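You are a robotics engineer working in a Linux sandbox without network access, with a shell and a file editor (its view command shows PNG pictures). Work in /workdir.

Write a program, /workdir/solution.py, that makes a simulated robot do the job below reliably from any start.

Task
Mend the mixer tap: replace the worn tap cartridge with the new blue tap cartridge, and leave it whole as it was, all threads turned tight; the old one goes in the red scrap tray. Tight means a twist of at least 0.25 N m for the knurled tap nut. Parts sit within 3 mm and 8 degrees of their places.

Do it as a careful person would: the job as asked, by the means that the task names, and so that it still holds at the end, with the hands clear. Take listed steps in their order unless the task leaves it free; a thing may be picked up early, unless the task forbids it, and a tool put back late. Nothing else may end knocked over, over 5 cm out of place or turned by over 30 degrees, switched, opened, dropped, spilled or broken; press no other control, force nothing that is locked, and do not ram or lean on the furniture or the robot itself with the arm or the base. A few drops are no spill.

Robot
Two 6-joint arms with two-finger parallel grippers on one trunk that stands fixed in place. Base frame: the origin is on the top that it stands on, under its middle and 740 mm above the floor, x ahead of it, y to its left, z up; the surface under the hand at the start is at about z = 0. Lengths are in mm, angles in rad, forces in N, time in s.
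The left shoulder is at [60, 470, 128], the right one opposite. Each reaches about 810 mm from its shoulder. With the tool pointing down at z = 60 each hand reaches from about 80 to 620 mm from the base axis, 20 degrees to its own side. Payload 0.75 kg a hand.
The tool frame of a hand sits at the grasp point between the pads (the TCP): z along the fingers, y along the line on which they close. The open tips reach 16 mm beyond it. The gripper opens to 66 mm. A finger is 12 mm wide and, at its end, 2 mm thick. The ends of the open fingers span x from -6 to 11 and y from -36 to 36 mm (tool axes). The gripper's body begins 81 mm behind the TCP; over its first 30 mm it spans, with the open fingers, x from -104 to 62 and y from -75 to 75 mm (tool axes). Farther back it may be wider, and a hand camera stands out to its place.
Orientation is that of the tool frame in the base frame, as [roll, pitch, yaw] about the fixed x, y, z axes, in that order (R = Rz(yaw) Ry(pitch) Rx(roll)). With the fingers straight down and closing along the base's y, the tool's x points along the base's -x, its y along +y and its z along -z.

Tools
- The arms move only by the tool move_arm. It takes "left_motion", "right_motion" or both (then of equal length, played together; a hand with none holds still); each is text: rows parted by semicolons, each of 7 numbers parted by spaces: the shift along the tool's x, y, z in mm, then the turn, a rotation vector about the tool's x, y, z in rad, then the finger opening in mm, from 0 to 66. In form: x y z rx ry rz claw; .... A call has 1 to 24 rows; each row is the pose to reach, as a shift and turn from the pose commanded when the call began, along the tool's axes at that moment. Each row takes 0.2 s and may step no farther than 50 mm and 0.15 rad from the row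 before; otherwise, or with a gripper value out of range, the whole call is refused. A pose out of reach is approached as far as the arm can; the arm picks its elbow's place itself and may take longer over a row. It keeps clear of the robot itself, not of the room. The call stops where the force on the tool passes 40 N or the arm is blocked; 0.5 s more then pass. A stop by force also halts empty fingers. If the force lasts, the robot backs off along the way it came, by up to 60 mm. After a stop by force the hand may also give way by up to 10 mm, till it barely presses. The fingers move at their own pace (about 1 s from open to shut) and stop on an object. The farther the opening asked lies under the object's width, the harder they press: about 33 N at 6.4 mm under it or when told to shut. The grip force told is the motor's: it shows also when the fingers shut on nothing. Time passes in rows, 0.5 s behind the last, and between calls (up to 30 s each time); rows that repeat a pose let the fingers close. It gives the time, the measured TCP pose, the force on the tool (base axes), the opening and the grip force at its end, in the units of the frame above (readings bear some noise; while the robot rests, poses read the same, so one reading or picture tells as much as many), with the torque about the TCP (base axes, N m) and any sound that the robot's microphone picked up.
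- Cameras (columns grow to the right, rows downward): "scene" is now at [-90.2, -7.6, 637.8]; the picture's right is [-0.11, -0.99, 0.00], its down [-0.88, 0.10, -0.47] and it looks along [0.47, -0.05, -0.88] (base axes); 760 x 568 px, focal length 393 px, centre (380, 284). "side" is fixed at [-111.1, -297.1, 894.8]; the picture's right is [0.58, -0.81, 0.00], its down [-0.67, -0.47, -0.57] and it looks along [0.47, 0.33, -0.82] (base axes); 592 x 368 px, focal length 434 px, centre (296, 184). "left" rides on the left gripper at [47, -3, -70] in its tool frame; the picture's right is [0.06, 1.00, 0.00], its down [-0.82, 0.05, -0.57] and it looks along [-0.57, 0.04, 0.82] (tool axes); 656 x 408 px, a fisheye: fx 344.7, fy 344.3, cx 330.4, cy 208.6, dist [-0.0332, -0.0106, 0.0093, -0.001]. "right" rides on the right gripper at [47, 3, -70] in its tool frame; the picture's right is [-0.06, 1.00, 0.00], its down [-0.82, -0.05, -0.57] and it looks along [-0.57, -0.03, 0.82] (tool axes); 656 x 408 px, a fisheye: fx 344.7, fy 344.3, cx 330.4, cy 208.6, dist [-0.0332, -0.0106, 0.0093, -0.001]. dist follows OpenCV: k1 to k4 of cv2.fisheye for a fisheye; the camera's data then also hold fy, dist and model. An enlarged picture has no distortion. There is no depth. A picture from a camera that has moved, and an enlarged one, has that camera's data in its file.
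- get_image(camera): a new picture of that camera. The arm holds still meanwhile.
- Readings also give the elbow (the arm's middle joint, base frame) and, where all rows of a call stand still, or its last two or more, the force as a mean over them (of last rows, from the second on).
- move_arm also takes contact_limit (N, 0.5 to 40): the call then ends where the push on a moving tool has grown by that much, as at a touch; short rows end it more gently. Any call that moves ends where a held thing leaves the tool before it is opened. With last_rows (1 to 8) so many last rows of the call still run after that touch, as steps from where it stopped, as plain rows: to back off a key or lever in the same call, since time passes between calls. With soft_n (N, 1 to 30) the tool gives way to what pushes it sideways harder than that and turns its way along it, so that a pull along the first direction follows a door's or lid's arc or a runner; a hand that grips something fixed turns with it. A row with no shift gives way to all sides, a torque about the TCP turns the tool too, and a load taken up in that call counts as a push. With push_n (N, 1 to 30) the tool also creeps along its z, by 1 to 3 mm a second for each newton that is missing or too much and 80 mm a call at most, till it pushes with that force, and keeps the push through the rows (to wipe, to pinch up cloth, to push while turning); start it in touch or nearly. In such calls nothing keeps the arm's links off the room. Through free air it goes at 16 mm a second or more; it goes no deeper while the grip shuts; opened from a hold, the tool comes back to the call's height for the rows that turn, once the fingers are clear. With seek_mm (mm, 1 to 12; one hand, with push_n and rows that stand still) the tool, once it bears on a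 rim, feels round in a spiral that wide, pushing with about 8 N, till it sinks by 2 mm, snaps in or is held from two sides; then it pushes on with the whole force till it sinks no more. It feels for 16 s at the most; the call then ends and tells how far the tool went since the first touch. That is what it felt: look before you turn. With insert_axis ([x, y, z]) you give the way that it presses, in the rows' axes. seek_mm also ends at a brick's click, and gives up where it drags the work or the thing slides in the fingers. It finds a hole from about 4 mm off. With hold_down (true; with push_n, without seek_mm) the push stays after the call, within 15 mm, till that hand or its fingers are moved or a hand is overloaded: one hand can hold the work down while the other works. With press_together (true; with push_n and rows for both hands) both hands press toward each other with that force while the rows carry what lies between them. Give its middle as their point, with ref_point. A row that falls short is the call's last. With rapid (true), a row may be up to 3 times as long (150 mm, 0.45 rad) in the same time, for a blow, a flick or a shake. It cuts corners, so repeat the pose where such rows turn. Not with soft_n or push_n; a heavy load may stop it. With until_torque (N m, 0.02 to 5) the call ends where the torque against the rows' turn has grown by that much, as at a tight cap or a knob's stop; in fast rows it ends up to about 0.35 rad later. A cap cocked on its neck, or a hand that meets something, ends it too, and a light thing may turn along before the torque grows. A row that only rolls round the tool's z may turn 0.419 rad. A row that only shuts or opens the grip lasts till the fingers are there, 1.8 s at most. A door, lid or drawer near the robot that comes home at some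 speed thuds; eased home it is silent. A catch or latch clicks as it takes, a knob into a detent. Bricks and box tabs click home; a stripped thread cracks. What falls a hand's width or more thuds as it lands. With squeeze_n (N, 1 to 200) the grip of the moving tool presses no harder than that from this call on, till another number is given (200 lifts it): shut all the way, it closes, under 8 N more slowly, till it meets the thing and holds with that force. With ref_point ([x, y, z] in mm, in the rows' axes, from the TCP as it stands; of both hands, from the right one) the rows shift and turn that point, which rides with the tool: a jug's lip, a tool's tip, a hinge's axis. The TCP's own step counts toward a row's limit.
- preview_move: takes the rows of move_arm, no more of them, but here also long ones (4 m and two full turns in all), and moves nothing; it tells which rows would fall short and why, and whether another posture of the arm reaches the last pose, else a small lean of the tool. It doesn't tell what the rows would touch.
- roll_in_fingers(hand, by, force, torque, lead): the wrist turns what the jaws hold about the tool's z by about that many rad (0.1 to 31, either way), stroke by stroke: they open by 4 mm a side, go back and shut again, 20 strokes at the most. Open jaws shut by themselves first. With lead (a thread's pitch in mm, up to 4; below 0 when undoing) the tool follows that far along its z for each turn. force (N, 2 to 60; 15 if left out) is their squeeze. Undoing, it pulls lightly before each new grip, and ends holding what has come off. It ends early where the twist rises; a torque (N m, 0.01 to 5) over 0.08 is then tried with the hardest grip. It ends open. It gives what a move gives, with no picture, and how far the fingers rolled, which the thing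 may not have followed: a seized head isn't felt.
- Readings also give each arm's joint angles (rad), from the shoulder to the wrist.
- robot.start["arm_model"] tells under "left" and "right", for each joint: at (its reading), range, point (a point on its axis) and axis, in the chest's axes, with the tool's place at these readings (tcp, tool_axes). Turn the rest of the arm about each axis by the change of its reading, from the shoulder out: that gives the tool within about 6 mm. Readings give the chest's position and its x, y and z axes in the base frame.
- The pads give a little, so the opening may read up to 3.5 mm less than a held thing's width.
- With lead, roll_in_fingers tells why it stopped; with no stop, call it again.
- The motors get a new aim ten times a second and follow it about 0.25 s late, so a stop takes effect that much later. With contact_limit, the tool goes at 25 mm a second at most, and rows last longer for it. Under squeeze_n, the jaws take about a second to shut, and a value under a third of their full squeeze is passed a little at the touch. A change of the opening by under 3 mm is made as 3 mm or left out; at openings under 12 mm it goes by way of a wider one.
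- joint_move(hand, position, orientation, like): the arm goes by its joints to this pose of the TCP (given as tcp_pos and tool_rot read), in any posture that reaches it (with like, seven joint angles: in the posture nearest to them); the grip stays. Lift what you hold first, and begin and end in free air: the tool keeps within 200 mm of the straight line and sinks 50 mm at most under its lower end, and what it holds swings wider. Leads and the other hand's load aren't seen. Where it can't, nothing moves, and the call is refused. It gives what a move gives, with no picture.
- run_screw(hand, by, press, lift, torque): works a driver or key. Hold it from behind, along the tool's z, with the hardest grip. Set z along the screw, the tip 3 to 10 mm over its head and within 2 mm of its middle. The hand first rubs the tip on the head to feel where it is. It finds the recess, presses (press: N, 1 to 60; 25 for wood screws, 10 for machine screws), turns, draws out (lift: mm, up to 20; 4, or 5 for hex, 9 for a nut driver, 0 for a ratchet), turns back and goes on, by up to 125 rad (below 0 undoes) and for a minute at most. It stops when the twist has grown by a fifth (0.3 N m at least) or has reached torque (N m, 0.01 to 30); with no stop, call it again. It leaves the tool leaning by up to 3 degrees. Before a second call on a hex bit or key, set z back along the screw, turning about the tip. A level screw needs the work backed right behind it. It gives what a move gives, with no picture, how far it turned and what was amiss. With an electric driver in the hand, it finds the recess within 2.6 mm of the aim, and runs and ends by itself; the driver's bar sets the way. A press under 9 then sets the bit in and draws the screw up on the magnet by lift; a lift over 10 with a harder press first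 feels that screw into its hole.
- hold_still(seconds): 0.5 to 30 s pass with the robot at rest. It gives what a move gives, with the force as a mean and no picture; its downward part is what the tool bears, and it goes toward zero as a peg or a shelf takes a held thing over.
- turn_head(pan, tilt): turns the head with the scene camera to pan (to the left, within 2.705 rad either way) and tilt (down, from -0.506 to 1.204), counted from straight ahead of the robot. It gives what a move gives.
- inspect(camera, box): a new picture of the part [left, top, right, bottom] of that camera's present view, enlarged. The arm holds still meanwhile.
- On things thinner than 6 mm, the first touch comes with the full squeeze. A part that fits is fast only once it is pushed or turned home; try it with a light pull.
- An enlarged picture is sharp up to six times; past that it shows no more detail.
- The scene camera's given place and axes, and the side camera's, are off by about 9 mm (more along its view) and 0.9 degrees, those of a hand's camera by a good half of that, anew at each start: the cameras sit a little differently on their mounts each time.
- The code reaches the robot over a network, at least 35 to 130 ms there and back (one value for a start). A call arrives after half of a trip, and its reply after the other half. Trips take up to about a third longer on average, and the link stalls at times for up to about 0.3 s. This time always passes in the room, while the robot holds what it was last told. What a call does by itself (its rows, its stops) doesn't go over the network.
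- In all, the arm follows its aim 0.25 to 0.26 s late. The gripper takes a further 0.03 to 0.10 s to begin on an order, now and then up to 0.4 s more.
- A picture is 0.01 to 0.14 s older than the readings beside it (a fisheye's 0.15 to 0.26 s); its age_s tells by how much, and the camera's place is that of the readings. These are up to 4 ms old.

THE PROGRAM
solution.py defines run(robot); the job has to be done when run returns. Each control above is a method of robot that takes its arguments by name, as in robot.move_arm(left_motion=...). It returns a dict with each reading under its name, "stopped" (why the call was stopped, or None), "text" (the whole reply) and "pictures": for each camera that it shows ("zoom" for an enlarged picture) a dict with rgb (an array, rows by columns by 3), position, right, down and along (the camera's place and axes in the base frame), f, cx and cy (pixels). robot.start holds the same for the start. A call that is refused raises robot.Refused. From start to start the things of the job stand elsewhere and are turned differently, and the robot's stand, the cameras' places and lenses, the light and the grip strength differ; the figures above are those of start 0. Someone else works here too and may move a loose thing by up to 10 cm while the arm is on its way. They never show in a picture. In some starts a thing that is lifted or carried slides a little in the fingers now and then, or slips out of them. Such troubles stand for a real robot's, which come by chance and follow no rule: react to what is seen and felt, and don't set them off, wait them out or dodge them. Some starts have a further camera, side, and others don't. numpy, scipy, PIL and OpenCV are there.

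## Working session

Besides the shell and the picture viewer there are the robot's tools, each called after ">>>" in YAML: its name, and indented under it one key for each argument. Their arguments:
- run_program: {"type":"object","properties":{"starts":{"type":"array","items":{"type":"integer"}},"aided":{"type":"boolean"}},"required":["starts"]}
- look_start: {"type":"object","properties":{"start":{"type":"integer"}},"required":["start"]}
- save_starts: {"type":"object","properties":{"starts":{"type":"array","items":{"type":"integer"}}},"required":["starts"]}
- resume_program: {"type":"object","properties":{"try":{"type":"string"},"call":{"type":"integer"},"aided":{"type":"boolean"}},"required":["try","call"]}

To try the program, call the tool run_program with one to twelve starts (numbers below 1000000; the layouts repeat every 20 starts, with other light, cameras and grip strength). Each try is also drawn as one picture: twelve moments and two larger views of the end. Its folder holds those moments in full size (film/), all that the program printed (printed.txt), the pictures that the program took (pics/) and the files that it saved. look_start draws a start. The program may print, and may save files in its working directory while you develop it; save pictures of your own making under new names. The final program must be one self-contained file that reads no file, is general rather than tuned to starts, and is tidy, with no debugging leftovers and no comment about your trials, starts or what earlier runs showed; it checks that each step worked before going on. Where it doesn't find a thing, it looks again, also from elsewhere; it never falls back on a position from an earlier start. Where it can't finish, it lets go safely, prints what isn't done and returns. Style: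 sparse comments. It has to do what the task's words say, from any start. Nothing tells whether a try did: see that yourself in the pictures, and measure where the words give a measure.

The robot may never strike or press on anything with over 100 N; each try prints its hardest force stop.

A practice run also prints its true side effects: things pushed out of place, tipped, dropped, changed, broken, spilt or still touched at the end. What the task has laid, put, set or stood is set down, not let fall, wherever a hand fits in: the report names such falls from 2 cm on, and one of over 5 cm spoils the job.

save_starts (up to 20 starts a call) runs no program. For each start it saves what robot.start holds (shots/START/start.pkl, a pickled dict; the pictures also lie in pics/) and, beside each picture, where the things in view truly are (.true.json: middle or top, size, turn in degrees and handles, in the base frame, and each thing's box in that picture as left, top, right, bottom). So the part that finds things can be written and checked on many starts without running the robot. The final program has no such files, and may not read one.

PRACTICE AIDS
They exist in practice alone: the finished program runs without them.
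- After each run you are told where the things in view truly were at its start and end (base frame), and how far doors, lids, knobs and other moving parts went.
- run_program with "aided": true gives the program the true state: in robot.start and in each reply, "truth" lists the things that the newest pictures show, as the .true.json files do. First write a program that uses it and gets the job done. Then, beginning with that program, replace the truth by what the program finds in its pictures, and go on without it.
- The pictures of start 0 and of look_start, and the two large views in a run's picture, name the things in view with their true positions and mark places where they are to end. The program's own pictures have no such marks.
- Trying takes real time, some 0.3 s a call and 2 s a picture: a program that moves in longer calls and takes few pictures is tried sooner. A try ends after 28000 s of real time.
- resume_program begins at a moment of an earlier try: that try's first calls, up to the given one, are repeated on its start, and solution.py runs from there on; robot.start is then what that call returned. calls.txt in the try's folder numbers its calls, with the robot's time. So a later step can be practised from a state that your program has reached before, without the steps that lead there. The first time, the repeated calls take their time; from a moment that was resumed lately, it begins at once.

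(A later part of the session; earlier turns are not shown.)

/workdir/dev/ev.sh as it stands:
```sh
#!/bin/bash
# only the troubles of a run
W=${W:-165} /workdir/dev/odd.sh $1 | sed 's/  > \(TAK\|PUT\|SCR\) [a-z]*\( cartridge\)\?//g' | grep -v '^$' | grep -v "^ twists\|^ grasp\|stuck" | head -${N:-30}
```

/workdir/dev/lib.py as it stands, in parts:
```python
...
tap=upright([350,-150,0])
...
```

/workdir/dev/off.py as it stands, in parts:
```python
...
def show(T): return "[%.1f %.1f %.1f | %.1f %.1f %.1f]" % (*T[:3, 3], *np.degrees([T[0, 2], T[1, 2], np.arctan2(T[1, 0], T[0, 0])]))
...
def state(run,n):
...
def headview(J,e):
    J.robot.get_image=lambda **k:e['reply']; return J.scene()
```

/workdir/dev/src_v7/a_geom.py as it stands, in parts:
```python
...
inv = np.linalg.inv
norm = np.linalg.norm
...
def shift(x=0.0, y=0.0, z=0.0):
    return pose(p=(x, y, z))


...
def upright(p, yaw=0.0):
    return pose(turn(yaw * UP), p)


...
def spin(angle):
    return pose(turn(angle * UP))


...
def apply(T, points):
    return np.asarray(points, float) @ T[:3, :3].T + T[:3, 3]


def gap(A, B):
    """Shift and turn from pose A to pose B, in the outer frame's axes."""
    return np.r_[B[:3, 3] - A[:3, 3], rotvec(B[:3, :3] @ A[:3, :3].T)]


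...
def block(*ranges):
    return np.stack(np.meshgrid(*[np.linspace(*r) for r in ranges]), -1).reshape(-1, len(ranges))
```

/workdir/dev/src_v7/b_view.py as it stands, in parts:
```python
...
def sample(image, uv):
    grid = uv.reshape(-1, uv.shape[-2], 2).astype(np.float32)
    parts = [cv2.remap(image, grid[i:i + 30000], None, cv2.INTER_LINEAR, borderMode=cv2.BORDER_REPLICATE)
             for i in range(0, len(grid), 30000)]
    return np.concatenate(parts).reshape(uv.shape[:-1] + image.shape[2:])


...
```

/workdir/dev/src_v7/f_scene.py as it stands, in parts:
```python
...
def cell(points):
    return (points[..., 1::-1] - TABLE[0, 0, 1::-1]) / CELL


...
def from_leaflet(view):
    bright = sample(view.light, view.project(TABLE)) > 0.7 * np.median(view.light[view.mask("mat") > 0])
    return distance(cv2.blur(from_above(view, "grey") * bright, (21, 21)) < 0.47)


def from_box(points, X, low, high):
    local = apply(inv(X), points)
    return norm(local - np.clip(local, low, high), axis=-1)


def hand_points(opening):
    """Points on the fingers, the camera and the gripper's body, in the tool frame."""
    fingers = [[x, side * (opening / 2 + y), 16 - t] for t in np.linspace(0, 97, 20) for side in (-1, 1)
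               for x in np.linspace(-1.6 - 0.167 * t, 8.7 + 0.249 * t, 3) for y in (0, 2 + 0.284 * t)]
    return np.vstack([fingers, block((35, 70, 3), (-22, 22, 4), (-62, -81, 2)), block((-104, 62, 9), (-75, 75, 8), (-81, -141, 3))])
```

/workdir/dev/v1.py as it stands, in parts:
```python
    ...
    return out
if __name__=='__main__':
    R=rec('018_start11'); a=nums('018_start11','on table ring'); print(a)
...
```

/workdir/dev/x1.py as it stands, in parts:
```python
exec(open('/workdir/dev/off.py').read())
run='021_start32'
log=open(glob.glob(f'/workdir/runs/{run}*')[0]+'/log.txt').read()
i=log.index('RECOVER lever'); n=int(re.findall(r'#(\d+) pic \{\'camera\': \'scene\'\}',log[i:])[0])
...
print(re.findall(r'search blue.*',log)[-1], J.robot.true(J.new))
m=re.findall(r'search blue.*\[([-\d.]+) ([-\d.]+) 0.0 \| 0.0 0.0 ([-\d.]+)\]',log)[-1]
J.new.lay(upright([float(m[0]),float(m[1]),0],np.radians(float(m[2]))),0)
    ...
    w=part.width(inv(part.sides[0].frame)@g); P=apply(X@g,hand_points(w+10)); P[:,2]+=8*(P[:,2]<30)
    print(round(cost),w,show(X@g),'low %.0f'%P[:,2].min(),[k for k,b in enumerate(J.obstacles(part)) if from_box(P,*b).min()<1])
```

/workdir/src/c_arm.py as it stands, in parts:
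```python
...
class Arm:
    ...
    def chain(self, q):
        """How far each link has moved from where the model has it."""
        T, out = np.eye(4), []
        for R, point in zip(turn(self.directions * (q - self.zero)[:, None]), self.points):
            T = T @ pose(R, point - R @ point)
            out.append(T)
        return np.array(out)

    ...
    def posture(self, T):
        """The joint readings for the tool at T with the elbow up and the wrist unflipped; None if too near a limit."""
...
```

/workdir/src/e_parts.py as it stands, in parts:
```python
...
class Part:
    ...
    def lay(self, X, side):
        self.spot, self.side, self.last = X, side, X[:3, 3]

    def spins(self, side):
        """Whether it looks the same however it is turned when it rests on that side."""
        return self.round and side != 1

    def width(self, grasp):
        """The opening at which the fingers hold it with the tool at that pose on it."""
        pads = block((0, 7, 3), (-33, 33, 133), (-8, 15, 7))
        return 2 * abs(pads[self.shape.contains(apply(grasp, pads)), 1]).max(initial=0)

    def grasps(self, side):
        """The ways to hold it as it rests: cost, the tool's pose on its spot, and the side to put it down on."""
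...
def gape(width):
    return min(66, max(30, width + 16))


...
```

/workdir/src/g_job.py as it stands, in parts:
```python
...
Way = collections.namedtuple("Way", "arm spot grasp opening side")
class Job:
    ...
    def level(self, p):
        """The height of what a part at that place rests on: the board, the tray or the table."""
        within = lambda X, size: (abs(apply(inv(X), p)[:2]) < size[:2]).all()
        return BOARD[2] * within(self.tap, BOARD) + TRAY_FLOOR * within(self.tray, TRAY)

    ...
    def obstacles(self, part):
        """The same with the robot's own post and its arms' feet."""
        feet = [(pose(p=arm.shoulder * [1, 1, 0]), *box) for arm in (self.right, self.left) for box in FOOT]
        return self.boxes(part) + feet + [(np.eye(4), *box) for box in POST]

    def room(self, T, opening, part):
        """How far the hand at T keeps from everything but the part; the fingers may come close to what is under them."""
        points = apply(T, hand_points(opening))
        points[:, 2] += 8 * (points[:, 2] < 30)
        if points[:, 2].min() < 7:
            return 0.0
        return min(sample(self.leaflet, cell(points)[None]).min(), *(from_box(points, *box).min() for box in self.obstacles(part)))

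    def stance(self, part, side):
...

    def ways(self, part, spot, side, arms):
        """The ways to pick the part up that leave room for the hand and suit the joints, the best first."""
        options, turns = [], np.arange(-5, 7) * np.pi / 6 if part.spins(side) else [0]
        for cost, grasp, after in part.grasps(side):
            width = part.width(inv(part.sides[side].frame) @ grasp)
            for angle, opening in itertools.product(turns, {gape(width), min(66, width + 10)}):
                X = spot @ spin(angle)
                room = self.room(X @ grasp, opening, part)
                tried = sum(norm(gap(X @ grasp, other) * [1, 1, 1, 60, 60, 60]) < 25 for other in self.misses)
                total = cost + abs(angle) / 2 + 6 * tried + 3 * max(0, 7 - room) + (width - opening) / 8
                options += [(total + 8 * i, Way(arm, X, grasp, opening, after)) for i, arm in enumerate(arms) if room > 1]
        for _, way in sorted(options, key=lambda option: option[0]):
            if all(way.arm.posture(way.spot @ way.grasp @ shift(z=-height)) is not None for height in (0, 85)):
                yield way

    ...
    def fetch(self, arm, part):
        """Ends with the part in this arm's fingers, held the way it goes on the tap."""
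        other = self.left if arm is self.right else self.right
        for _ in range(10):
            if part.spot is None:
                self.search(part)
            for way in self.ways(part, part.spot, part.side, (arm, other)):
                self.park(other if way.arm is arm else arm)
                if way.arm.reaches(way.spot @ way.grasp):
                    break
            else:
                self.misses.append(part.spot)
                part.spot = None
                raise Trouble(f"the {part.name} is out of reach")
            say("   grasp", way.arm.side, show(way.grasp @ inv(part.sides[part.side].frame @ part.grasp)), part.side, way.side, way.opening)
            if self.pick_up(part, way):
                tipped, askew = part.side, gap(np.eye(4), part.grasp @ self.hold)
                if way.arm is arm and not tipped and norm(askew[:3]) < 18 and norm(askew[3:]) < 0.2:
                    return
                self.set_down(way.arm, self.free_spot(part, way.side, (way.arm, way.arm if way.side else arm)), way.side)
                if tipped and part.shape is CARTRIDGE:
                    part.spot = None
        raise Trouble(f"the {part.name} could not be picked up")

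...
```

>>> run_program:
  starts: [32,34,31,41,42,43,44,45]
  aided: true

```text
start 32: the program ran to its end; ended at 297 s after 198 calls; force stops 0; side effects: none; picture: runs/022_start32/film.png
truly, at the start (base frame, mm): blue tap cartridge middle [252.0, -271.0, 40.0], turned 23.0 degrees; chrome dome middle [250.0, -50.0, 131.0], turned -90.0 degrees; mixer lever middle [216.0, -50.0, 178.0], turned -90.0 degrees; red scrap tray top [220.0, 280.0, 4.0], turned -90.0 degrees; mixer tap leaflet middle [521.0, 1.0, 133.0], turned -101.0 degrees; red scrap tray middle [220.0, 280.0, 13.0], turned -90.0 degrees
truly, at the end (base frame, mm): blue tap cartridge middle [252.0, -271.0, 40.0], turned 23.0 degrees; knurled tap nut middle [250.0, -50.0, 130.0], turned -90.0 degrees; hot limit ring middle [222.0, -101.0, 23.0], turned 15.0 degrees; chrome dome middle [186.0, -202.0, 31.0], turned -89.0 degrees; mixer lever middle [72.0, -141.0, 7.0], turned -90.0 degrees; worn tap cartridge middle [248.0, -50.0, 140.0], turned -90.0 degrees; red scrap tray top [220.0, 280.0, 4.0], turned -90.0 degrees; red scrap tray middle [220.0, 280.0, 13.0], turned -90.0 degrees
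Stopped: the ring is out of reach. Not done: take off the ring; take off the nut; put the worn cartridge in the tray; fit the blue cartridge; fit the nut; fit the ring; fit the dome; fit the lever
calls 198

start 34: the program ran to its end; ended at 284 s after 117 calls; force stops 0; side effects: none; picture: runs/022_start34/film.png
truly, at the start (base frame, mm): blue tap cartridge middle [196.0, -172.0, 40.0], turned 154.0 degrees; chrome dome middle [350.0, -150.0, 131.0], turned -90.0 degrees; mixer lever middle [315.0, -150.0, 178.0], turned -90.0 degrees; red scrap tray top [320.0, 180.0, 4.0], turned -90.0 degrees; mixer tap leaflet middle [571.0, -246.0, 133.0], turned -88.0 degrees; red scrap tray middle [320.0, 180.0, 13.0], turned -90.0 degrees
truly, at the end (base frame, mm): blue tap cartridge middle [196.0, -172.0, 40.0], turned 154.0 degrees; chrome dome middle [350.0, -150.0, 131.0], turned -90.0 degrees; mixer lever middle [171.0, -356.0, 10.0], turned 3.0 degrees; worn tap cartridge middle [348.0, -150.0, 140.0], turned -90.0 degrees; red scrap tray top [320.0, 180.0, 4.0], turned -90.0 degrees; red scrap tray middle [320.0, 180.0, 13.0], turned -90.0 degrees; mixer tap leaflet middle [571.0, -246.0, 133.0], turned -88.0 degrees
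Stopped: the lever is out of reach. Not done: take off the lever; take off the dome; take off the ring; take off the nut; put the worn cartridge in the tray; fit the blue cartridge; fit the nut; fit the ring; fit the dome; fit the lever
calls 117

start 31: the program ran to its end; ended at 755 s after 606 calls; force stops 0; side effects: none; picture: runs/022_start31/film.png
truly, at the start (base frame, mm): blue tap cartridge middle [324.0, -282.0, 40.0], turned 14.0 degrees; chrome dome middle [250.0, -50.0, 131.0], turned -90.0 degrees; mixer lever middle [215.0, -50.0, 178.0], turned -90.0 degrees; red scrap tray top [220.0, 280.0, 4.0], turned -90.0 degrees; mixer tap leaflet middle [529.0, 25.0, 133.0], turned -83.0 degrees; red scrap tray middle [220.0, 280.0, 13.0], turned -90.0 degrees
truly, at the end (base frame, mm): blue tap cartridge middle [248.0, -50.0, 140.0], turned -89.0 degrees; chrome dome middle [249.0, -51.0, 131.0], turned -90.0 degrees; mixer lever middle [215.0, -50.0, 178.0], turned -90.0 degrees; worn tap cartridge middle [209.0, 293.0, 44.0], turned -91.0 degrees; red scrap tray top [220.0, 280.0, 4.0], turned -90.0 degrees; red scrap tray middle [220.0, 280.0, 13.0], turned -90.0 degrees
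The tap is mended and the worn cartridge is in the tray.
calls 606

start 41: the program ran to its end; ended at 609 s after 480 calls; force stops 0; side effects: none; picture: runs/022_start41/film.png
truly, at the start (base frame, mm): blue tap cartridge middle [260.0, -246.0, 40.0], turned 42.0 degrees; chrome dome middle [300.0, -100.0, 131.0], turned -90.0 degrees; mixer lever middle [266.0, -100.0, 178.0], turned -90.0 degrees; red scrap tray top [270.0, 230.0, 4.0], turned -90.0 degrees; mixer tap leaflet middle [497.0, 7.0, 133.0], turned -94.0 degrees; red scrap tray middle [270.0, 230.0, 13.0], turned -90.0 degrees
truly, at the end (base frame, mm): blue tap cartridge middle [298.0, -100.0, 140.0], turned -89.0 degrees; chrome dome middle [299.0, -100.0, 131.0], turned -89.0 degrees; mixer lever middle [266.0, -100.0, 178.0], turned -90.0 degrees; worn tap cartridge middle [259.0, 245.0, 44.0], turned -89.0 degrees; red scrap tray top [270.0, 230.0, 4.0], turned -90.0 degrees; red scrap tray middle [270.0, 230.0, 13.0], turned -90.0 degrees
The tap is mended and the worn cartridge is in the tray.
calls 480

start 42: the program ran to its end; ended at 936 s after 724 calls; force stops 0; side effects: none; picture: runs/022_start42/film.png
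truly, at the start (base frame, mm): blue tap cartridge middle [174.0, -222.0, 40.0], turned 169.0 degrees; chrome dome middle [200.0, -100.0, 131.0], turned -90.0 degrees; mixer lever middle [165.0, -100.0, 178.0], turned -90.0 degrees; red scrap tray top [170.0, 230.0, 4.0], turned -90.0 degrees; mixer tap leaflet middle [433.0, -46.0, 133.0], turned -93.0 degrees; red scrap tray middle [170.0, 230.0, 13.0], turned -90.0 degrees
truly, at the end (base frame, mm): blue tap cartridge middle [198.0, -100.0, 140.0], turned -90.0 degrees; chrome dome middle [200.0, -99.0, 131.0], turned -88.0 degrees; mixer lever middle [165.0, -100.0, 178.0], turned -90.0 degrees; worn tap cartridge middle [155.0, 243.0, 44.0], turned -90.0 degrees; red scrap tray top [170.0, 230.0, 4.0], turned -90.0 degrees; red scrap tray middle [170.0, 230.0, 13.0], turned -90.0 degrees
The tap is mended and the worn cartridge is in the tray.
calls 724

start 43: the program ran to its end; ended at 622 s after 521 calls; force stops 0; side effects: none; picture: runs/022_start43/film.png
truly, at the start (base frame, mm): blue tap cartridge middle [104.0, -254.0, 40.0], turned -64.0 degrees; chrome dome middle [250.0, -50.0, 131.0], turned -90.0 degrees; mixer lever middle [216.0, -50.0, 178.0], turned -90.0 degrees; red scrap tray top [220.0, 280.0, 4.0], turned -90.0 degrees; mixer tap leaflet middle [471.0, -128.0, 133.0], turned -103.0 degrees; red scrap tray middle [220.0, 280.0, 13.0], turned -90.0 degrees
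truly, at the end (base frame, mm): blue tap cartridge middle [248.0, -50.0, 140.0], turned -91.0 degrees; chrome dome middle [250.0, -49.0, 131.0], turned -88.0 degrees; mixer lever middle [216.0, -49.0, 178.0], turned -91.0 degrees; worn tap cartridge middle [212.0, 295.0, 44.0], turned -90.0 degrees; red scrap tray top [220.0, 280.0, 4.0], turned -90.0 degrees; red scrap tray middle [220.0, 280.0, 13.0], turned -90.0 degrees; mixer tap leaflet middle [471.0, -128.0, 133.0], turned -103.0 degrees
The tap is mended and the worn cartridge is in the tray.
calls 521

start 44: the program ran to its end; ended at 789 s after 640 calls; force stops 1, the hardest at 42 N; side effects: none; picture: runs/022_start44/film.png
truly, at the start (base frame, mm): blue tap cartridge middle [119.0, -328.0, 40.0], turned -171.0 degrees; chrome dome middle [250.0, -50.0, 131.0], turned -90.0 degrees; mixer lever middle [215.0, -50.0, 178.0], turned -90.0 degrees; red scrap tray top [220.0, 280.0, 4.0], turned -90.0 degrees; mixer tap leaflet middle [470.0, 3.0, 133.0], turned -88.0 degrees; red scrap tray middle [220.0, 280.0, 13.0], turned -90.0 degrees
truly, at the end (base frame, mm): blue tap cartridge middle [248.0, -50.0, 140.0], turned -89.0 degrees; chrome dome middle [250.0, -50.0, 131.0], turned -90.0 degrees; mixer lever middle [216.0, -50.0, 178.0], turned -90.0 degrees; worn tap cartridge middle [210.0, 285.0, 44.0], turned -89.0 degrees; red scrap tray top [220.0, 280.0, 4.0], turned -90.0 degrees; red scrap tray middle [220.0, 280.0, 13.0], turned -90.0 degrees
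The tap is mended and the worn cartridge is in the tray.
calls 639

start 45: the program ran to its end; ended at 469 s after 336 calls; force stops 0; side effects: none; picture: runs/022_start45/film.png
truly, at the start (base frame, mm): blue tap cartridge middle [127.0, -115.0, 40.0], turned 137.0 degrees; chrome dome middle [250.0, -150.0, 131.0], turned -90.0 degrees; mixer lever middle [216.0, -150.0, 178.0], turned -90.0 degrees; red scrap tray top [220.0, 180.0, 4.0], turned -90.0 degrees; mixer tap leaflet middle [474.0, -280.0, 133.0], turned -100.0 degrees
truly, at the end (base frame, mm): blue tap cartridge middle [166.0, -127.0, 40.0], turned 138.0 degrees; knurled tap nut middle [138.0, -22.0, 14.0], turned 180.0 degrees; hot limit ring middle [66.0, -142.0, 5.0], turned -89.0 degrees; chrome dome middle [208.0, -311.0, 31.0], turned -90.0 degrees; mixer lever middle [51.0, -214.0, 7.0], turned -90.0 degrees; worn tap cartridge middle [209.0, 190.0, 44.0], turned -90.0 degrees; red scrap tray top [220.0, 180.0, 4.0], turned -90.0 degrees; mixer tap leaflet middle [474.0, -280.0, 133.0], turned -100.0 degrees; red scrap tray middle [220.0, 180.0, 13.0], turned -90.0 degrees
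Stopped: the blue cartridge is out of reach. Not done: fit the blue cartridge; fit the nut; fit the ring; fit the dome; fit the lever
calls 336
```

```bash
cd /workdir && for s in 32 34 45; do echo == $s; N=14 W=190 dev/ev.sh 022_start$s; done
```

```text
== 32
 ! DROP ring [-28.1 -38.1 221.5 | 0.3 0.2 -179.9] -0.0
 #101 t=118.5 r 9 [30.97 -37.75 -8.72 -0. -0. -0. 19. ] p=[221.0, -83.8, 215.3] w=19.2 heard: thud
 ! RECOVER ring the ring slipped out of the fingers [-30.1 -34.8 217.4 | 0.1 -0.2 180.0]
 SEATED ring [1.9 0.2 -10.8 | 0.1 0.1 -0.0] 0.1 TRUE c=-28 -51 23 foot=18 yaw=105 tilt=180
 search ring [233.46 -106.73 20. ] 0.02 0.71 0.26 [238.5 -109.6 18.0 | 0.0 0.0 -0.3] TRUE c=240 -110 23 foot=18 yaw=105 tilt=180
 ! RECOVER ring the ring is out of reach [16.2 -350.3 296.1 | -0.3 1.0 -179.5]
 SEATED ring [0.1 0.1 -7.3 | 0.0 -0.0 0.0] 0.1 TRUE c=-28 -51 23 foot=18 yaw=105 tilt=180
 search ring [238.27 -107.68 20. ] 0.02 0.56 0.16 [238.6 -109.7 18.0 | 0.0 0.0 -0.3] TRUE c=240 -110 23 foot=18 yaw=105 tilt=180
 search ring [238.27 -107.68 20. ] 0.15 0.42 0.21 [243.4 -110.9 9.2 | -2.4 -1.6 -0.6] TRUE c=240 -110 23 foot=18 yaw=105 tilt=180
 search ring [198.92 -170.17 20. ] 0.02 0.00 0.00 [198.8 -190.8 0.0 | 0.0 0.0 -0.3] TRUE c=240 -110 23 foot=18 yaw=105 tilt=180
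 search ring [159.39 -203.88 20. ] 0.02 0.00 0.00 [185.6 -205.8 0.0 | 0.0 0.0 -0.3] TRUE c=240 -110 23 foot=18 yaw=105 tilt=180
 search ring [105.34 -125.01 20. ] 0.02 0.00 0.00 [131.6 -148.8 0.0 | 0.0 0.0 -0.3] TRUE c=240 -110 23 foot=18 yaw=105 tilt=180
 ! RECOVER ring the ring is out of reach [14.6 -347.6 299.4 | 0.2 0.4 179.9]
 SEATED ring [1.4 -0.1 -8.4 | 0.1 0.1 -0.0] 0.1 TRUE c=-28 -51 23 foot=18 yaw=105 tilt=180
== 34
 ! DROP lever [-35.8 -84.9 194.3 | 6.3 -1.1 177.9] 0.0
 #48 t=50.2 r 11 [36.77 -84.47 16.08 0.01 -0.12 0.04 20. ] p=[309.9, -230.9, 202.0] w=20.3 heard: thud
 ! RECOVER lever the lever slipped out of the fingers [-36.0 -81.6 201.6 | 6.9 0.1 178.3]
 SEATED lever [-4.7 6.5 22.1 | 0.6 -0.7 3.0] 0.35 TRUE c=-179 -206 10 foot=0 yaw=93 tilt=180
 search lever [168.87 -349.37 20. ] 0.02 0.40 0.08 0.67 0.28 0.23 [173.5 -383.3 0.0 | 0.0 0.0 92.2] TRUE c=178 -353 10 foot=0 yaw=93 tilt=180
 ! RECOVER lever the lever is out of reach [-70.9 -261.0 299.6 | 0.1 0.6 -179.2]
 SEATED lever [-0.9 -6.4 -3.6 | -0.0 0.0 -3.9] 0.36 TRUE c=-179 -206 10 foot=0 yaw=93 tilt=180
 search lever [168.84 -350.2 20. ] 0.02 0.35 0.09 0.65 0.24 0.21 [173.7 -383.3 0.0 | 0.0 0.0 92.3] TRUE c=178 -353 10 foot=0 yaw=93 tilt=180
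 ! RECOVER lever the lever is out of reach [-70.7 -262.3 299.9 | 0.2 0.6 -178.9]
 SEATED lever [-0.8 6.2 0.7 | -0.1 0.1 3.1] 0.36 TRUE c=-179 -206 10 foot=0 yaw=93 tilt=180
 search lever [168.91 -350.25 20. ] 0.02 0.39 0.07 0.65 0.28 0.23 [173.6 -383.3 0.0 | 0.0 0.0 92.3] TRUE c=178 -353 10 foot=0 yaw=93 tilt=180
 ! RECOVER lever the lever is out of reach [-69.5 -262.2 301.0 | 0.2 0.3 -179.2]
 SEATED lever [9.5 -19.6 -6.1 | 13.2 1.9 -0.3] 0.36 TRUE c=-179 -206 10 foot=0 yaw=93 tilt=180
 search lever [168.94 -349.44 20. ] 0.02 0.40 0.09 0.66 0.28 0.23 [173.5 -383.4 0.0 | 0.0 0.0 92.1] TRUE c=178 -353 10 foot=0 yaw=93 tilt=180
== 45
 ! DROP ring [1.6 -0.2 165.9 | 0.3 0.1 -179.8] -0.0
 ! DROP nut [-0.1 -1.7 197.8 | -0.7 -1.1 179.9] 0.0
 ! RECOVER nut the nut slipped out of the fingers [0.7 -1.1 200.3 | -0.6 -0.8 179.8]
 SEATED nut [-2.7 -2.0 14.6 | -1.3 -0.6 -0.0] 0.62 TRUE c=-1 -1 143 foot=122 yaw=-92 tilt=13
 in hand nut [4.6 -0.1 -0.3 | -7.0 -0.7 0.2] 0.71 at [6.5 -1.5 199.3 | -7.1 -1.6 0.2] TRUE c=4 -1 213 foot=196 yaw=-90 tilt=8 [0.71]
 ! DROP blue cartridge [-130.8 40.6 81.2 | 0.4 -1.7 135.9] -0.28
 ! RECOVER blue cartridge the blue cartridge slipped out of the fingers [-89.3 33.7 75.2 | 13.0 -14.2 134.5]
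 search blue cartridge [166.01 -121.76 20. ] 0.02 0.77 0.16 [171.3 -127.1 0.0 | 0.0 0.0 -131.7] TRUE c=173 -124 40 foot=0 yaw=-132 tilt=2
 ! RECOVER blue cartridge the blue cartridge is out of reach [17.9 -264.5 298.0 | -0.7 1.7 179.4]
 SEATED blue cartridge [-1.5 -0.4 -9.1 | 0.7 0.5 -1.5] 0.1 TRUE c=-84 23 40 foot=0 yaw=-132 tilt=2
 search blue cartridge [166.04 -121.51 20. ] 0.02 0.78 0.05 [171.3 -127.2 0.0 | 0.0 0.0 138.6] TRUE c=173 -124 40 foot=0 yaw=-132 tilt=2
 ! RECOVER blue cartridge the blue cartridge is out of reach [20.2 -259.2 292.8 | -0.2 0.7 179.8]
 SEATED blue cartridge [-1.4 0.0 -10.1 | 0.9 -0.4 -19.8] 0.1 TRUE c=-84 23 40 foot=0 yaw=-132 tilt=2
 search blue cartridge [166.17 -121.64 20. ] 0.02 0.73 -0.05 [171.4 -127.3 0.0 | 0.0 0.0 138.8] TRUE c=173 -124 40 foot=0 yaw=-132 tilt=2
```

View /workdir/runs/022_start45/film.png

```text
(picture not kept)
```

```bash
cd /workdir && for r in runs/0[012]*; do [ -f $r/log.txt ] || continue; d=$(grep -c "! DROP" $r/log.txt); c=$(grep -c "RECOVER" $r/log.txt); if [ $d = 0 ] && [ $c -gt 0 ]; then echo $r $(grep RECOVER $r/log.txt | head -2 | cut -c1-100); fi; done; echo; ls runs | sed 's/_.*//' | uniq -c | paste -sd' '; grep -l "DROPS = None" runs/*/solution.py | wc -l
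```

```text
runs/019_start14 ! RECOVER nut the nut slipped out of the fingers [34.0 0.6 150.5 | 4.2 2.6 -177.6]

      1 002       1 003       3 004       1 005       1 006       1 007       1 008       1 009       1 010       1 011       2 012       1 013       1 014       6 015       6 016       1 017       6 018       6 019      12 020      10 021       8 022
18
```

```bash
cd /workdir && cat > dev/x2.py <<'E'
exec(open('/workdir/dev/off.py').read())
CASES=(('022_start32','ring',0,upright([238.5,-109.6,18],0),2),('022_start34','lever',2,upright([173.5,-383.3,0],np.radians(92.2)),4),('022_start45','new',0,upright([171.3,-127.2,0],np.radians(138.6)),0))
def case(run,name,side,X,depth):
    log=open(glob.glob(f'/workdir/runs/{run}*')[0]+'/log.txt').read()
    i=log.rindex('slipped out'); n=int(re.findall(r'#(\d+) pic \{\'camera\': \'scene\'\}',log[i:])[0])
    R,J,T,origin=state(run,n); part=getattr(J,name); J.stack=J.stack[:depth]
    v=headview(J,R[n]); J.leaflet=from_leaflet(v)
    return J,part
if __name__=='__main__':
  for run,name,side,X,depth in CASES:
    J,part=case(run,name,side,X,depth); print('==',run,show(J.tap),len(list(J.ways(part,X,side,(J.right,J.left)))))
    for cost,g,after in part.grasps(side):
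      for a in (np.arange(-5, 7) * np.pi / 6 if part.spins(side) else [0]):
        T=X@spin(a)@g
        w=part.width(inv(part.sides[side].frame)@g); P=apply(T,hand_points(w+10)); P[:,2]+=8*(P[:,2]<30)
        hit=[k for k,b in enumerate(J.obstacles(part)) if from_box(P,*b).min()<1]
        ok=[A.posture(T@shift(z=-h)) is not None for A in (J.right,J.left) for h in (0,85)]
        if (not hit and P[:,2].min()>=7) or name=='new' and len(hit)<2 and any(ok): print(round(cost),after,show(T),'low %.0f'%P[:,2].min(),hit,''.join('01'[o] for o in ok))
  print(J.right.limits, J.right.shoulder)
E
python dev/x2.py | head -70
```

```text
== 022_start32 [267.9 -59.3 -0.0 | 0.0 0.0 -0.3] 2
10 0 [237.5 -111.3 35.0 | 19.5 33.8 60.0] low 30 [] 0000
10 0 [238.5 -111.6 35.0 | -0.0 39.1 90.0] low 30 [] 1100
== 022_start34 [356.6 -146.6 -0.0 | 0.0 0.0 -0.8] 0
== 022_start45 [257.4 -147.0 -0.0 | 0.0 0.0 0.5] 0
0 0 [169.4 -125.5 72.0 | 0.0 0.0 -41.4] low 56 [3] 1100
4 0 [169.6 -129.1 72.0 | 0.0 0.0 48.6] low 56 [3] 1100
4 0 [173.0 -125.3 72.0 | 0.0 0.0 -131.4] low 56 [3] 1100
5 0 [173.2 -128.9 72.0 | 0.0 0.0 138.6] low 56 [3] 1100
6 0 [169.4 -125.5 72.0 | 12.7 -11.2 -41.4] low 56 [3] 1111
7 0 [169.6 -129.1 72.0 | 11.2 12.7 48.6] low 56 [3] 1100
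7 0 [173.0 -125.3 72.0 | -11.2 -12.7 -131.4] low 56 [3] 1111
7 0 [169.6 -129.1 72.0 | -11.2 -12.7 48.6] low 54 [3] 1111
7 0 [173.0 -125.3 72.0 | 11.2 12.7 -131.4] low 54 [3] 1100
8 0 [173.2 -128.9 72.0 | 12.7 -11.2 138.6] low 54 [3] 1111
8 0 [169.4 -125.5 72.0 | 22.5 -19.8 -41.4] low 58 [3] 1110
10 0 [169.6 -129.1 72.0 | 19.8 22.5 48.6] low 58 [3] 1100
10 0 [173.0 -125.3 72.0 | -19.8 -22.5 -131.4] low 58 [3] 1111
10 0 [173.0 -125.3 72.0 | 19.8 22.5 -131.4] low 54 [3] 1100
10 0 [173.2 -128.9 72.0 | 22.5 -19.8 138.6] low 54 [3] 1110
12 0 [169.6 -129.1 72.0 | 25.8 29.3 48.6] low 59 [3] 1100
12 0 [173.0 -125.3 72.0 | 25.8 29.3 -131.4] low 54 [3] 1100
12 0 [173.2 -128.9 72.0 | 29.3 -25.8 138.6] low 54 [3] 1110
[[-3.05  3.05]
 [-1.82  1.22]
 [ 0.03  3.11]
 [-3.05  3.05]
 [-1.83  2.2 ]
 [-3.05  3.05]] [  60.19 -469.98  127.9 ]
```

```bash
cd /workdir && for r in runs/019* runs/020*; do echo $(basename $r) $(python - $r <<'E'
import re,sys
L=open(sys.argv[1]+'/log.txt').read()
out=[]
head=''
last={}
for l in L.split('\n'):
    if l.startswith(('TAKE','PUT','SCRAP')): head=l; last={}
    if l.startswith('search') and head: out.append('search '+l.split()[1])
    m=re.match(r'\s*in hand (.*?) \[(.*?)\] ([\d.]+)',l)
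    if m:
        v=[float(x) for x in m[2].replace('|','').split()]
        if m[1] in last and abs(v[2]-last[m[1]][2])>2.5: out.append('%s dz%.0f'%(m[1].split()[0],v[2]-last[m[1]][2]))
        elif m[1] not in last and abs(v[2])>4.5: out.append('%s z%.0f'%(m[1].split()[0],v[2]))
        last[m[1]]=v
print('; '.join(out))
E
); done
```

```text
019_start12 dome z5; lever dz3
019_start13 nut z5; worn dz3; worn dz-16
019_start14
019_start15 search worn; search nut
019_start16 nut z5; worn dz-3
019_start17 nut z8
020_start19 dome dz-6; search worn; worn dz3; blue dz-4; blue dz3; dome dz-19; search lever; search lever
020_start20 ring dz-4; search nut; search nut; dome dz-4
020_start21 nut z5; worn z-11; worn dz-9; worn dz22; worn dz-12
020_start22 lever dz-4
020_start23
020_start24 nut z6; blue dz-5
020_start25 worn dz3; blue dz-4
020_start26 nut z6; blue dz-5; blue dz5; search ring
020_start27
020_start28 nut z5
020_start29
020_start30 worn dz5
```

```bash
cd /workdir && python - <<'E'
import cv2,glob
f=sorted(glob.glob('runs/022_start45/film/*'))
print(f)
a=cv2.imread(f[7]); print(a.shape)
b=cv2.imread(f[-1]); c=cv2.imread(f[1]); d=cv2.imread(f[3])
import numpy as np
h,w=a.shape[:2]
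def crop(im,x0,y0,x1,y1): return cv2.resize(im[int(y0*h):int(y1*h),int(x0*w):int(x1*w)],(640,480),interpolation=cv2.INTER_CUBIC)
g=lambda im:np.clip(255*(im/255.)**0.6,0,255).astype(np.uint8)
m=np.vstack([np.hstack([crop(a,.25,.35,.65,.75),crop(b,.6,0,1,.4)]),np.hstack([crop(b,.6,.35,1,.75),crop(d,.35,.0,.75,.4)])])
cv2.imwrite('pics/m.png',g(m))
E
grep -n "preview" runs/022_start3[24]/log.txt | tail -5 | cut -c1-250; grep -n "^BOARD\|^SPOUT" src/*.py
```

```text
['runs/022_start45/film/00_0s.png', 'runs/022_start45/film/01_19s.png', 'runs/022_start45/film/02_47s.png', 'runs/022_start45/film/03_80s.png', 'runs/022_start45/film/04_112s.png', 'runs/022_start45/film/05_158s.png', 'runs/022_start45/film/06_200s.png', 'runs/022_start45/film/07_258s.png', 'runs/022_start45/film/08_356s.png', 'runs/022_start45/film/09_406s.png', 'runs/022_start45/film/10_433s.png', 'runs/022_start45/film/11_469s.png']
(400, 640, 3)
src/b_view.py:136:BOARD = np.array([70.0, 75.0, 18.0])
src/b_view.py:137:SPOUT = np.array([-124.0, 16.0, 85.4])
```

View /workdir/pics/m.png

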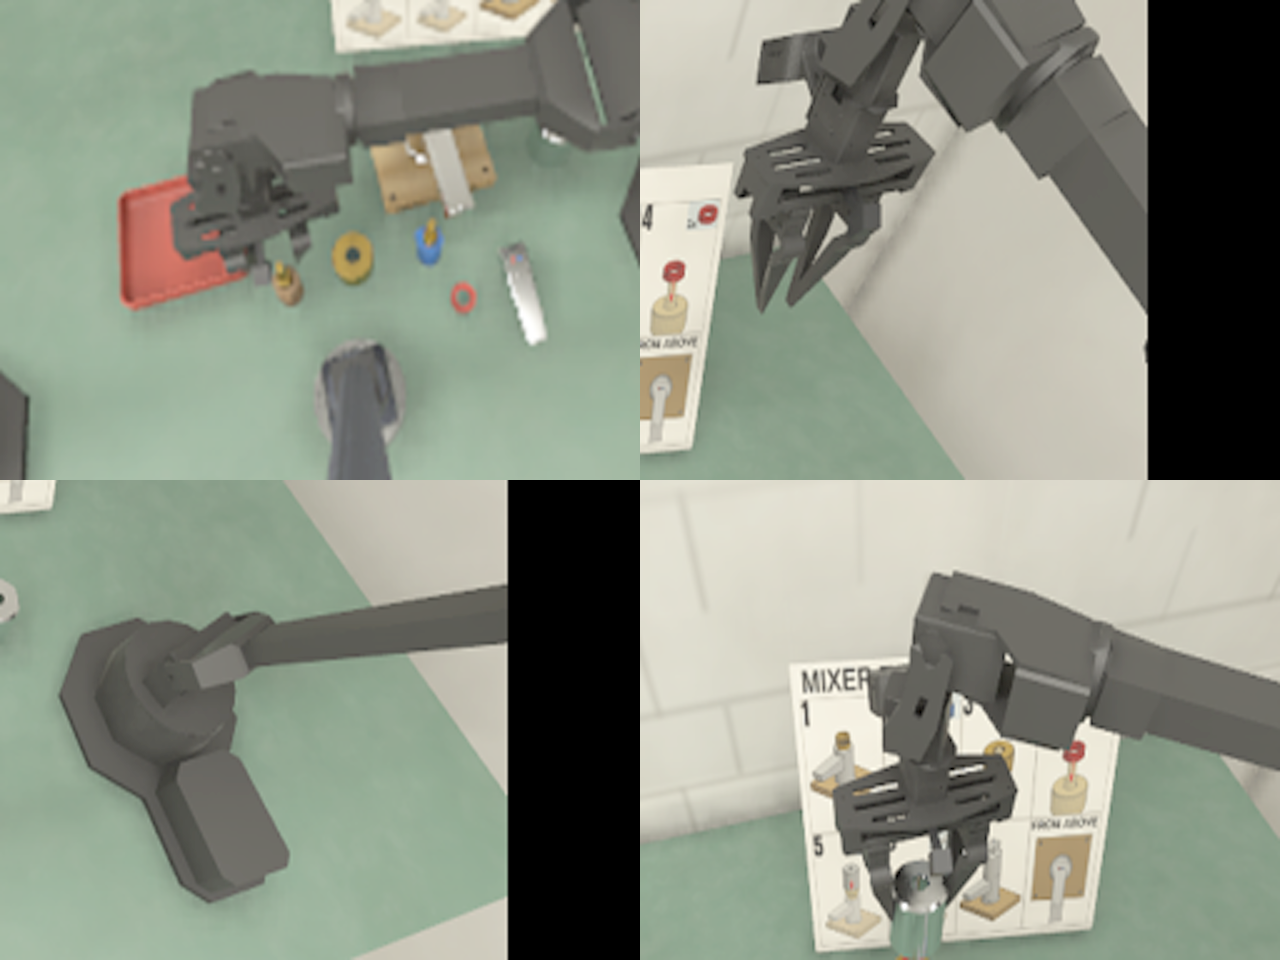

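```bash
cd /workdir && nproc && cat > dev/x3.py <<'E'
# how many plausible landing places have a way to pick the part up
import sys
exec(open('/workdir/dev/off.py').read())
say=lambda *a:None
from multiprocessing import Pool
def layout(run):
    log=open(glob.glob(f'/workdir/runs/{run}*')[0]+'/log.txt').read()
    n=int(re.findall(r'#(\d+) pic \{\'camera\': \'scene\'\}',log)[2])
    R,J,T,origin=state(run,n); v=headview(J,R[n]); J.leaflet=from_leaflet(v)
    D=[upright([float(m[0]),float(m[1]),0],np.radians(float(m[2]))) for m in re.findall(r'   down \[([-\d.]+) ([-\d.]+) [-\d.]+ \| [-\d.]+ [-\d.]+ ([-\d.]+)\]',log)]
    m=re.findall(r'search blue.*\[([-\d.]+) ([-\d.]+) 0.0 \| 0.0 0.0 ([-\d.]+)\]',log)[0]
    return J,dict(lever=D[0],dome=D[1],ring=D[2],nut=D[3],worn=D[4],new=upright([float(m[0]),float(m[1]),0],np.radians(float(m[2]))))
def work(run):
    J,S=layout(run); rng=np.random.default_rng(int(run[-2:])); out=[]
    order=['worn','nut','ring','dome','lever']
    while len(out)<60:
        name=rng.choice(order+['new']); part=getattr(J,name); k=0 if name=='new' else order.index(name)
        J.stack=[getattr(J,n) for n in order[:k]]
        for p in J.parts: p.spot=None
        for n in order[k+1:]+(['new'] if name!='new' and rng.random()<0.5 else []): getattr(J,n).lay(S[n],0)
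        p=J.tap[:3,3]+rng.random()*(S[name][:3,3]-J.tap[:3,3])+rng.normal(0,50,3)*[1,1,0]
        side=rng.integers(len(part.sides)) if rng.random()<0.6 else 0
        X=upright([*p[:2],J.level(p)],rng.uniform(-3,3) if not part.spins(side) else 0); P=apply(X,part.sides[side].points)+[0,0,1.5]
        if any(from_box(P,*b).min()<0.5 for b in J.obstacles(part)) or J.level(p)!=J.level(P.mean(0)) or sample(J.leaflet,cell(P)[None]).min()<4: continue
        w=next(J.ways(part,X,side,(J.right,J.left)),None)
        out.append((run,name,side,apply(inv(J.tap),X[:3,3]).round(),X[:3,3].round(),w and round(J.room(w.spot@w.grasp,w.opening,part),1)))
    return out
if __name__=='__main__':
    A=sum(Pool(4).map(work,['020_start%d'%i for i in (20,22,23,24,25,27,28,29)]),[])
    bad=[a for a in A if a[-1] is None]; print(len(bad),'of',len(A),' tight',sum(a[-1] is not None and a[-1]<1 for a in A))
    print(collections.Counter((str(a[1]),int(a[2])) for a in bad))
    for a in sorted(bad,key=lambda a:a[1])[:int(sys.argv[1])]: print(*a[1:5])
E
time OMP_NUM_THREADS=1 python dev/x3.py 60
```

```text
2
53 of 480  tight 0
Counter({('ring', 1): 9, ('ring', 0): 8, ('nut', 0): 6, ('lever', 0): 6, ('nut', 1): 4, ('new', 1): 4, ('worn', 0): 3, ('dome', 1): 3, ('new', 0): 3, ('lever', 2): 2, ('worn', 1): 2, ('lever', 3): 2, ('nut', 2): 1})
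dome 1 [  21. -120.    0.] [ 273. -157.    0.]
dome 1 [  13. -143.    0.] [ 265. -180.    0.]
dome 1 [-100.  -11.    0.] [151. -50.   0.]
lever 2 [-42. -57.  18.] [210. -95.  18.]
lever 0 [-40.  71.  18.] [211.  33.  18.]
lever 0 [-69.  24.  18.] [178. -19.  18.]
lever 0 [-30. -51.  18.] [216. -95.  18.]
lever 0 [-64.  30.  18.] [185. -10.  18.]
lever 3 [-69. -49.  18.] [179. -89.  18.]
lever 0 [-103.    5.    0.] [145. -35.   0.]
lever 0 [-116.  -37.    0.] [138. -82.   0.]
lever 2 [-14. -65.  18.] [ 240. -110.   18.]
lever 3 [-103.  -28.    0.] [151. -73.   0.]
new 1 [-106. -103.    0.] [ 258. -247.    0.]
new 1 [-30.  59.  18.] [156. -52.  18.]
new 0 [54. 30. 18.] [300. -14.  18.]
new 0 [ 10. -44.  18.] [ 265. -201.   18.]
new 1 [ 39. -75.  18.] [ 243. -179.   18.]
new 1 [-58. -18.  18.] [ 146. -123.   18.]
new 0 [ 46. -50.  18.] [299. -96.  18.]
nut 1 [  79. -132.    0.] [ 443. -277.    0.]
nut 0 [-66. -40.  18.] [ 299. -184.   18.]
nut 1 [  62. -176.    0.] [ 314. -214.    0.]
nut 1 [   7. -106.    0.] [ 254. -150.    0.]
nut 0 [67. 15. 18.] [ 321. -141.   18.]
nut 0 [ 165. -109.    0.] [ 369. -213.    0.]
nut 0 [143. -72.   0.] [ 347. -176.    0.]
nut 0 [ -3. -55.  18.] [ 251. -100.   18.]
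nut 1 [ -4. -90.   0.] [ 250. -135.    0.]
nut 2 [ 43. -69.  18.] [ 297. -114.   18.]
nut 0 [-21. -54.  18.] [233. -99.  18.]
ring 0 [-52.  29.  18.] [ 314. -115.   18.]
ring 1 [  97. -316.    0.] [ 277. -429.    0.]
ring 1 [  88. -157.    0.] [ 271. -270.    0.]
ring 0 [  51. -106.    0.] [ 235. -218.    0.]
ring 1 [  -5. -102.    0.] [ 246. -140.    0.]
ring 0 [  2. -71.  18.] [ 254. -108.   18.]
ring 1 [ -15. -104.    0.] [ 236. -141.    0.]
ring 0 [44. 47. 18.] [291.   3.  18.]
ring 0 [-11.  50.  18.] [236.   6.  18.]
ring 1 [  98. -192.    0.] [ 344. -236.    0.]
ring 0 [-67.  -9.  18.] [ 187. -165.   18.]
ring 1 [68.  1. 18.] [ 322. -155.   18.]
ring 0 [37. 73. 18.] [241. -31.  18.]
ring 1 [ 152. -109.    0.] [ 356. -214.    0.]
ring 1 [   3. -103.    0.] [ 207. -207.    0.]
ring 0 [ 170. -104.    0.] [ 424. -149.    0.]
ring 1 [ 43. -24.  18.] [297. -69.  18.]
worn 0 [-94.  27.   0.] [158. -11.   0.]
worn 1 [-68. -35.  18.] [183. -73.  18.]
worn 0 [-116.  -26.    0.] [135. -64.   0.]
worn 1 [-30.  45.  18.] [ 224. -111.   18.]
worn 0 [45. 44. 18.] [249. -61.  18.]
real	1m10.572s
user	2m9.167s
sys	0m2.481s
```

```bash
cd /workdir && cp -r src dev/src_v8 && python - <<'E'
def sub(f,a,b):
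    s=open(f).read(); assert s.count(a)==1,(f,a,s.count(a)); open(f,'w').write(s.replace(a,b))
A,G,P,F='src/c_arm.py','src/g_job.py','src/e_parts.py','src/f_scene.py'
sub(F,'''    local = apply(inv(X), points)
    return norm(local - np.clip(local, low, high), axis=-1)
''','''    """How far the points are from the box; below zero inside it."""
    beyond = abs(apply(inv(X), points) - (low + high) / 2) - (high - low) / 2
    return norm(np.maximum(beyond, 0), axis=-1) + np.minimum(beyond.max(-1), 0)
''')
sub(F,'''def hand_points(opening):
    """Points on the fingers, the camera and the gripper's body, in the tool frame."""
''','''def hand_points(opening, slim=False):
    """Points on the fingers, the camera and the gripper's body, in the tool frame. The body is a box, or else its rail and bracket."""
''')
sub(F,'''    return np.vstack([fingers, block((35, 70, 3), (-22, 22, 4), (-62, -81, 2)), block((-104, 62, 9), (-75, 75, 8), (-81, -141, 3))])
''','''    body = [block((-38, 38, 5), (-75, 75, 8), (-81, -121, 3)), block((-104, 62, 9), (-25, 25, 3), (-100, -160, 4))] if slim \\
        else [block((-104, 62, 9), (-75, 75, 8), (-81, -141, 3))]
    return np.vstack([fingers, block((35, 70, 3), (-22, 22, 4), (-62, -81, 2)), *body])
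''')
sub(G,'''    def room(self, T, opening, part):
''','''    def room(self, T, opening, part, slim=False):
''')
sub(G,'''        points = apply(T, hand_points(opening))
        points[:, 2] += 8 * (points[:, 2] < 30)
        if points[:, 2].min() < 7:
            return 0.0
        return min(sample(self.leaflet, cell(points)[None]).min(), *(from_box(points, *box).min() for box in self.obstacles(part)))
''','''        points = apply(T, hand_points(opening, slim))
        points[:, 2] += 8 * (points[:, 2] < 30)
        leaflet = sample(self.leaflet, cell(points)[None]).min()
        if points[:, 2].min() < 7 or leaflet < 1:
            return -np.inf
        return min(leaflet, *(from_box(points, *box).min() for box in self.obstacles(part)))
''')
sub(G,'''    def ways(self, part, spot, side, arms):
        """The ways to pick the part up that leave room for the hand and suit the joints, the best first."""
        options, turns = [], np.arange(-5, 7) * np.pi / 6 if part.spins(side) else [0]
        for cost, grasp, after in part.grasps(side):
            width = part.width(inv(part.sides[side].frame) @ grasp)
            for angle, opening in itertools.product(turns, {gape(width), min(66, width + 10)}):
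                X = spot @ spin(angle)
                room = self.room(X @ grasp, opening, part)
                tried = sum(norm(gap(X @ grasp, other) * [1, 1, 1, 60, 60, 60]) < 25 for other in self.misses)
                total = cost + abs(angle) / 2 + 6 * tried + 3 * max(0, 7 - room) + (width - opening) / 8
                options += [(total + 8 * i, Way(arm, X, grasp, opening, after)) for i, arm in enumerate(arms) if room > 1]
''','''    def ways(self, part, spot, side, arms, cramped=False):
        """The ways to pick the part up that leave room for the hand and suit the joints, the best first."""
        options, turns = [], np.arange(-5, 7) * np.pi / 6 if part.spins(side) else [0]
        offsets = [(0, 0, 0)] + [(-4, 0, 0), (4, 0, 0)] * cramped
        for (cost, grasp, after), offset in itertools.product(part.grasps(side), offsets):
            grasp = grasp @ shift(*offset)
            width = part.width(inv(part.sides[side].frame) @ grasp)
            for angle, opening in itertools.product(turns, {gape(width), min(66, width + 10)}):
                X = spot @ spin(angle)
                room = self.room(X @ grasp, opening, part, cramped)
                if room > (-5 if cramped else 1):
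                    tried = sum(norm(gap(X @ grasp, other) * [1, 1, 1, 60, 60, 60]) < 25 for other in self.misses)
                    total = cost + norm(offset) + abs(angle) / 2 + 6 * tried + 3 * max(0, 7 - room) + (width - opening) / 8
                    options += [(total + 8 * i, Way(arm, X, grasp, opening, after)) for i, arm in enumerate(arms)]
''')
sub(G,'''            for way in self.ways(part, part.spot, part.side, (arm, other)):
''','''            for way in itertools.chain(*(self.ways(part, part.spot, part.side, (arm, other), cramped) for cramped in (False, True))):
''')
sub('dev/x3.py','''        w=next(J.ways(part,X,side,(J.right,J.left)),None)
''','''        w=next(J.ways(part,X,side,(J.right,J.left)),None) or next(J.ways(part,X,side,(J.right,J.left),True),None)
''')
sub('dev/x3.py','w.opening,part),1)','w.opening,part,True),1)')
E
time OMP_NUM_THREADS=1 python dev/x3.py 60
```

```text
13 of 480  tight 9
Counter({('ring', 1): 7, ('lever', 2): 2, ('lever', 0): 2, ('new', 0): 1, ('nut', 0): 1})
lever 2 [-42. -57.  18.] [210. -95.  18.]
lever 0 [-40.  71.  18.] [211.  33.  18.]
lever 0 [-30. -51.  18.] [216. -95.  18.]
lever 2 [-14. -65.  18.] [ 240. -110.   18.]
new 0 [54. 30. 18.] [300. -14.  18.]
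nut 0 [143. -72.   0.] [ 347. -176.    0.]
ring 1 [  97. -316.    0.] [ 277. -429.    0.]
ring 1 [  88. -157.    0.] [ 271. -270.    0.]
ring 1 [  98. -192.    0.] [ 344. -236.    0.]
ring 1 [68.  1. 18.] [ 322. -155.   18.]
ring 1 [ 152. -109.    0.] [ 356. -214.    0.]
ring 1 [   3. -103.    0.] [ 207. -207.    0.]
ring 1 [ 43. -24.  18.] [297. -69.  18.]
real	1m21.703s
user	2m31.698s
sys	0m1.724s
```

```bash
cd /workdir && cat > dev/x4.py <<'E'
__name__='x'
exec(open('/workdir/dev/x2.py').read())
import time
for run,name,side,X,depth in CASES:
    J,part=case(run,name,side,X,depth)
    if name=='ring': J.dome.lay(upright([204,-211,0]),0); J.lever.lay(upright([130,-150,0]),0)
    t=time.time(); W=list(J.ways(part,X,side,(J.right,J.left),True)); print('==',run,len(W),time.time()-t)
    for w in W[:5]: print(w.arm.side,show(w.spot@w.grasp),w.opening,w.side,round(J.room(w.spot@w.grasp,w.opening,part,True),1),w.arm.posture(w.spot@w.grasp).round(2))
E
python dev/x4.py
```

```text
== 022_start32 40 1.5511233806610107
right [238.5 -111.6 35.0 | -0.0 39.1 90.0] 43.0 0 1.7 [0.89 0.14 2.34 1.49 0.44 1.12]
right [238.5 -111.6 35.0 | -0.0 39.1 90.0] 37.0 0 1.7 [0.89 0.14 2.34 1.49 0.44 1.12]
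right [240.2 -108.6 35.0 | 33.8 19.5 -150.0] 45.0 0 0.3 [ 1.36  0.17  2.28 -1.36  0.54  2.  ]
right [234.2 -112.1 32.3 | 33.8 19.5 30.0] 45.0 0 1.8 [ 1.38  0.17  2.3  -1.37  0.55 -1.1 ]
right [238.5 -114.5 32.3 | -0.0 39.1 90.0] 45.0 0 1.6 [0.89 0.14 2.35 1.52 0.45 1.09]
== 022_start34 8 0.46277761459350586
right [173.3 -377.2 17.8 | 1.6 -41.1 -87.8] 46.0 1 -4.5 [ 1.14  0.16  2.45 -0.34  1.3  -0.24]
right [173.5 -382.1 22.9 | 1.6 -41.1 92.2] 46.0 1 -4.5 [ 1.13  0.13  2.46 -0.35  1.31  2.89]
right [173.3 -377.2 17.8 | 1.6 -41.1 -87.8] 40.0 1 -4.5 [ 1.14  0.16  2.45 -0.34  1.3  -0.24]
right [173.5 -382.1 22.9 | 1.6 -41.1 92.2] 40.0 1 -4.5 [ 1.13  0.13  2.46 -0.35  1.31  2.89]
right [173.3 -377.7 18.3 | 1.5 -37.8 -87.8] 46.0 1 -4.8 [ 1.12  0.09  2.48 -0.33  1.25 -0.27]
== 022_start45 0 0.31961584091186523
```

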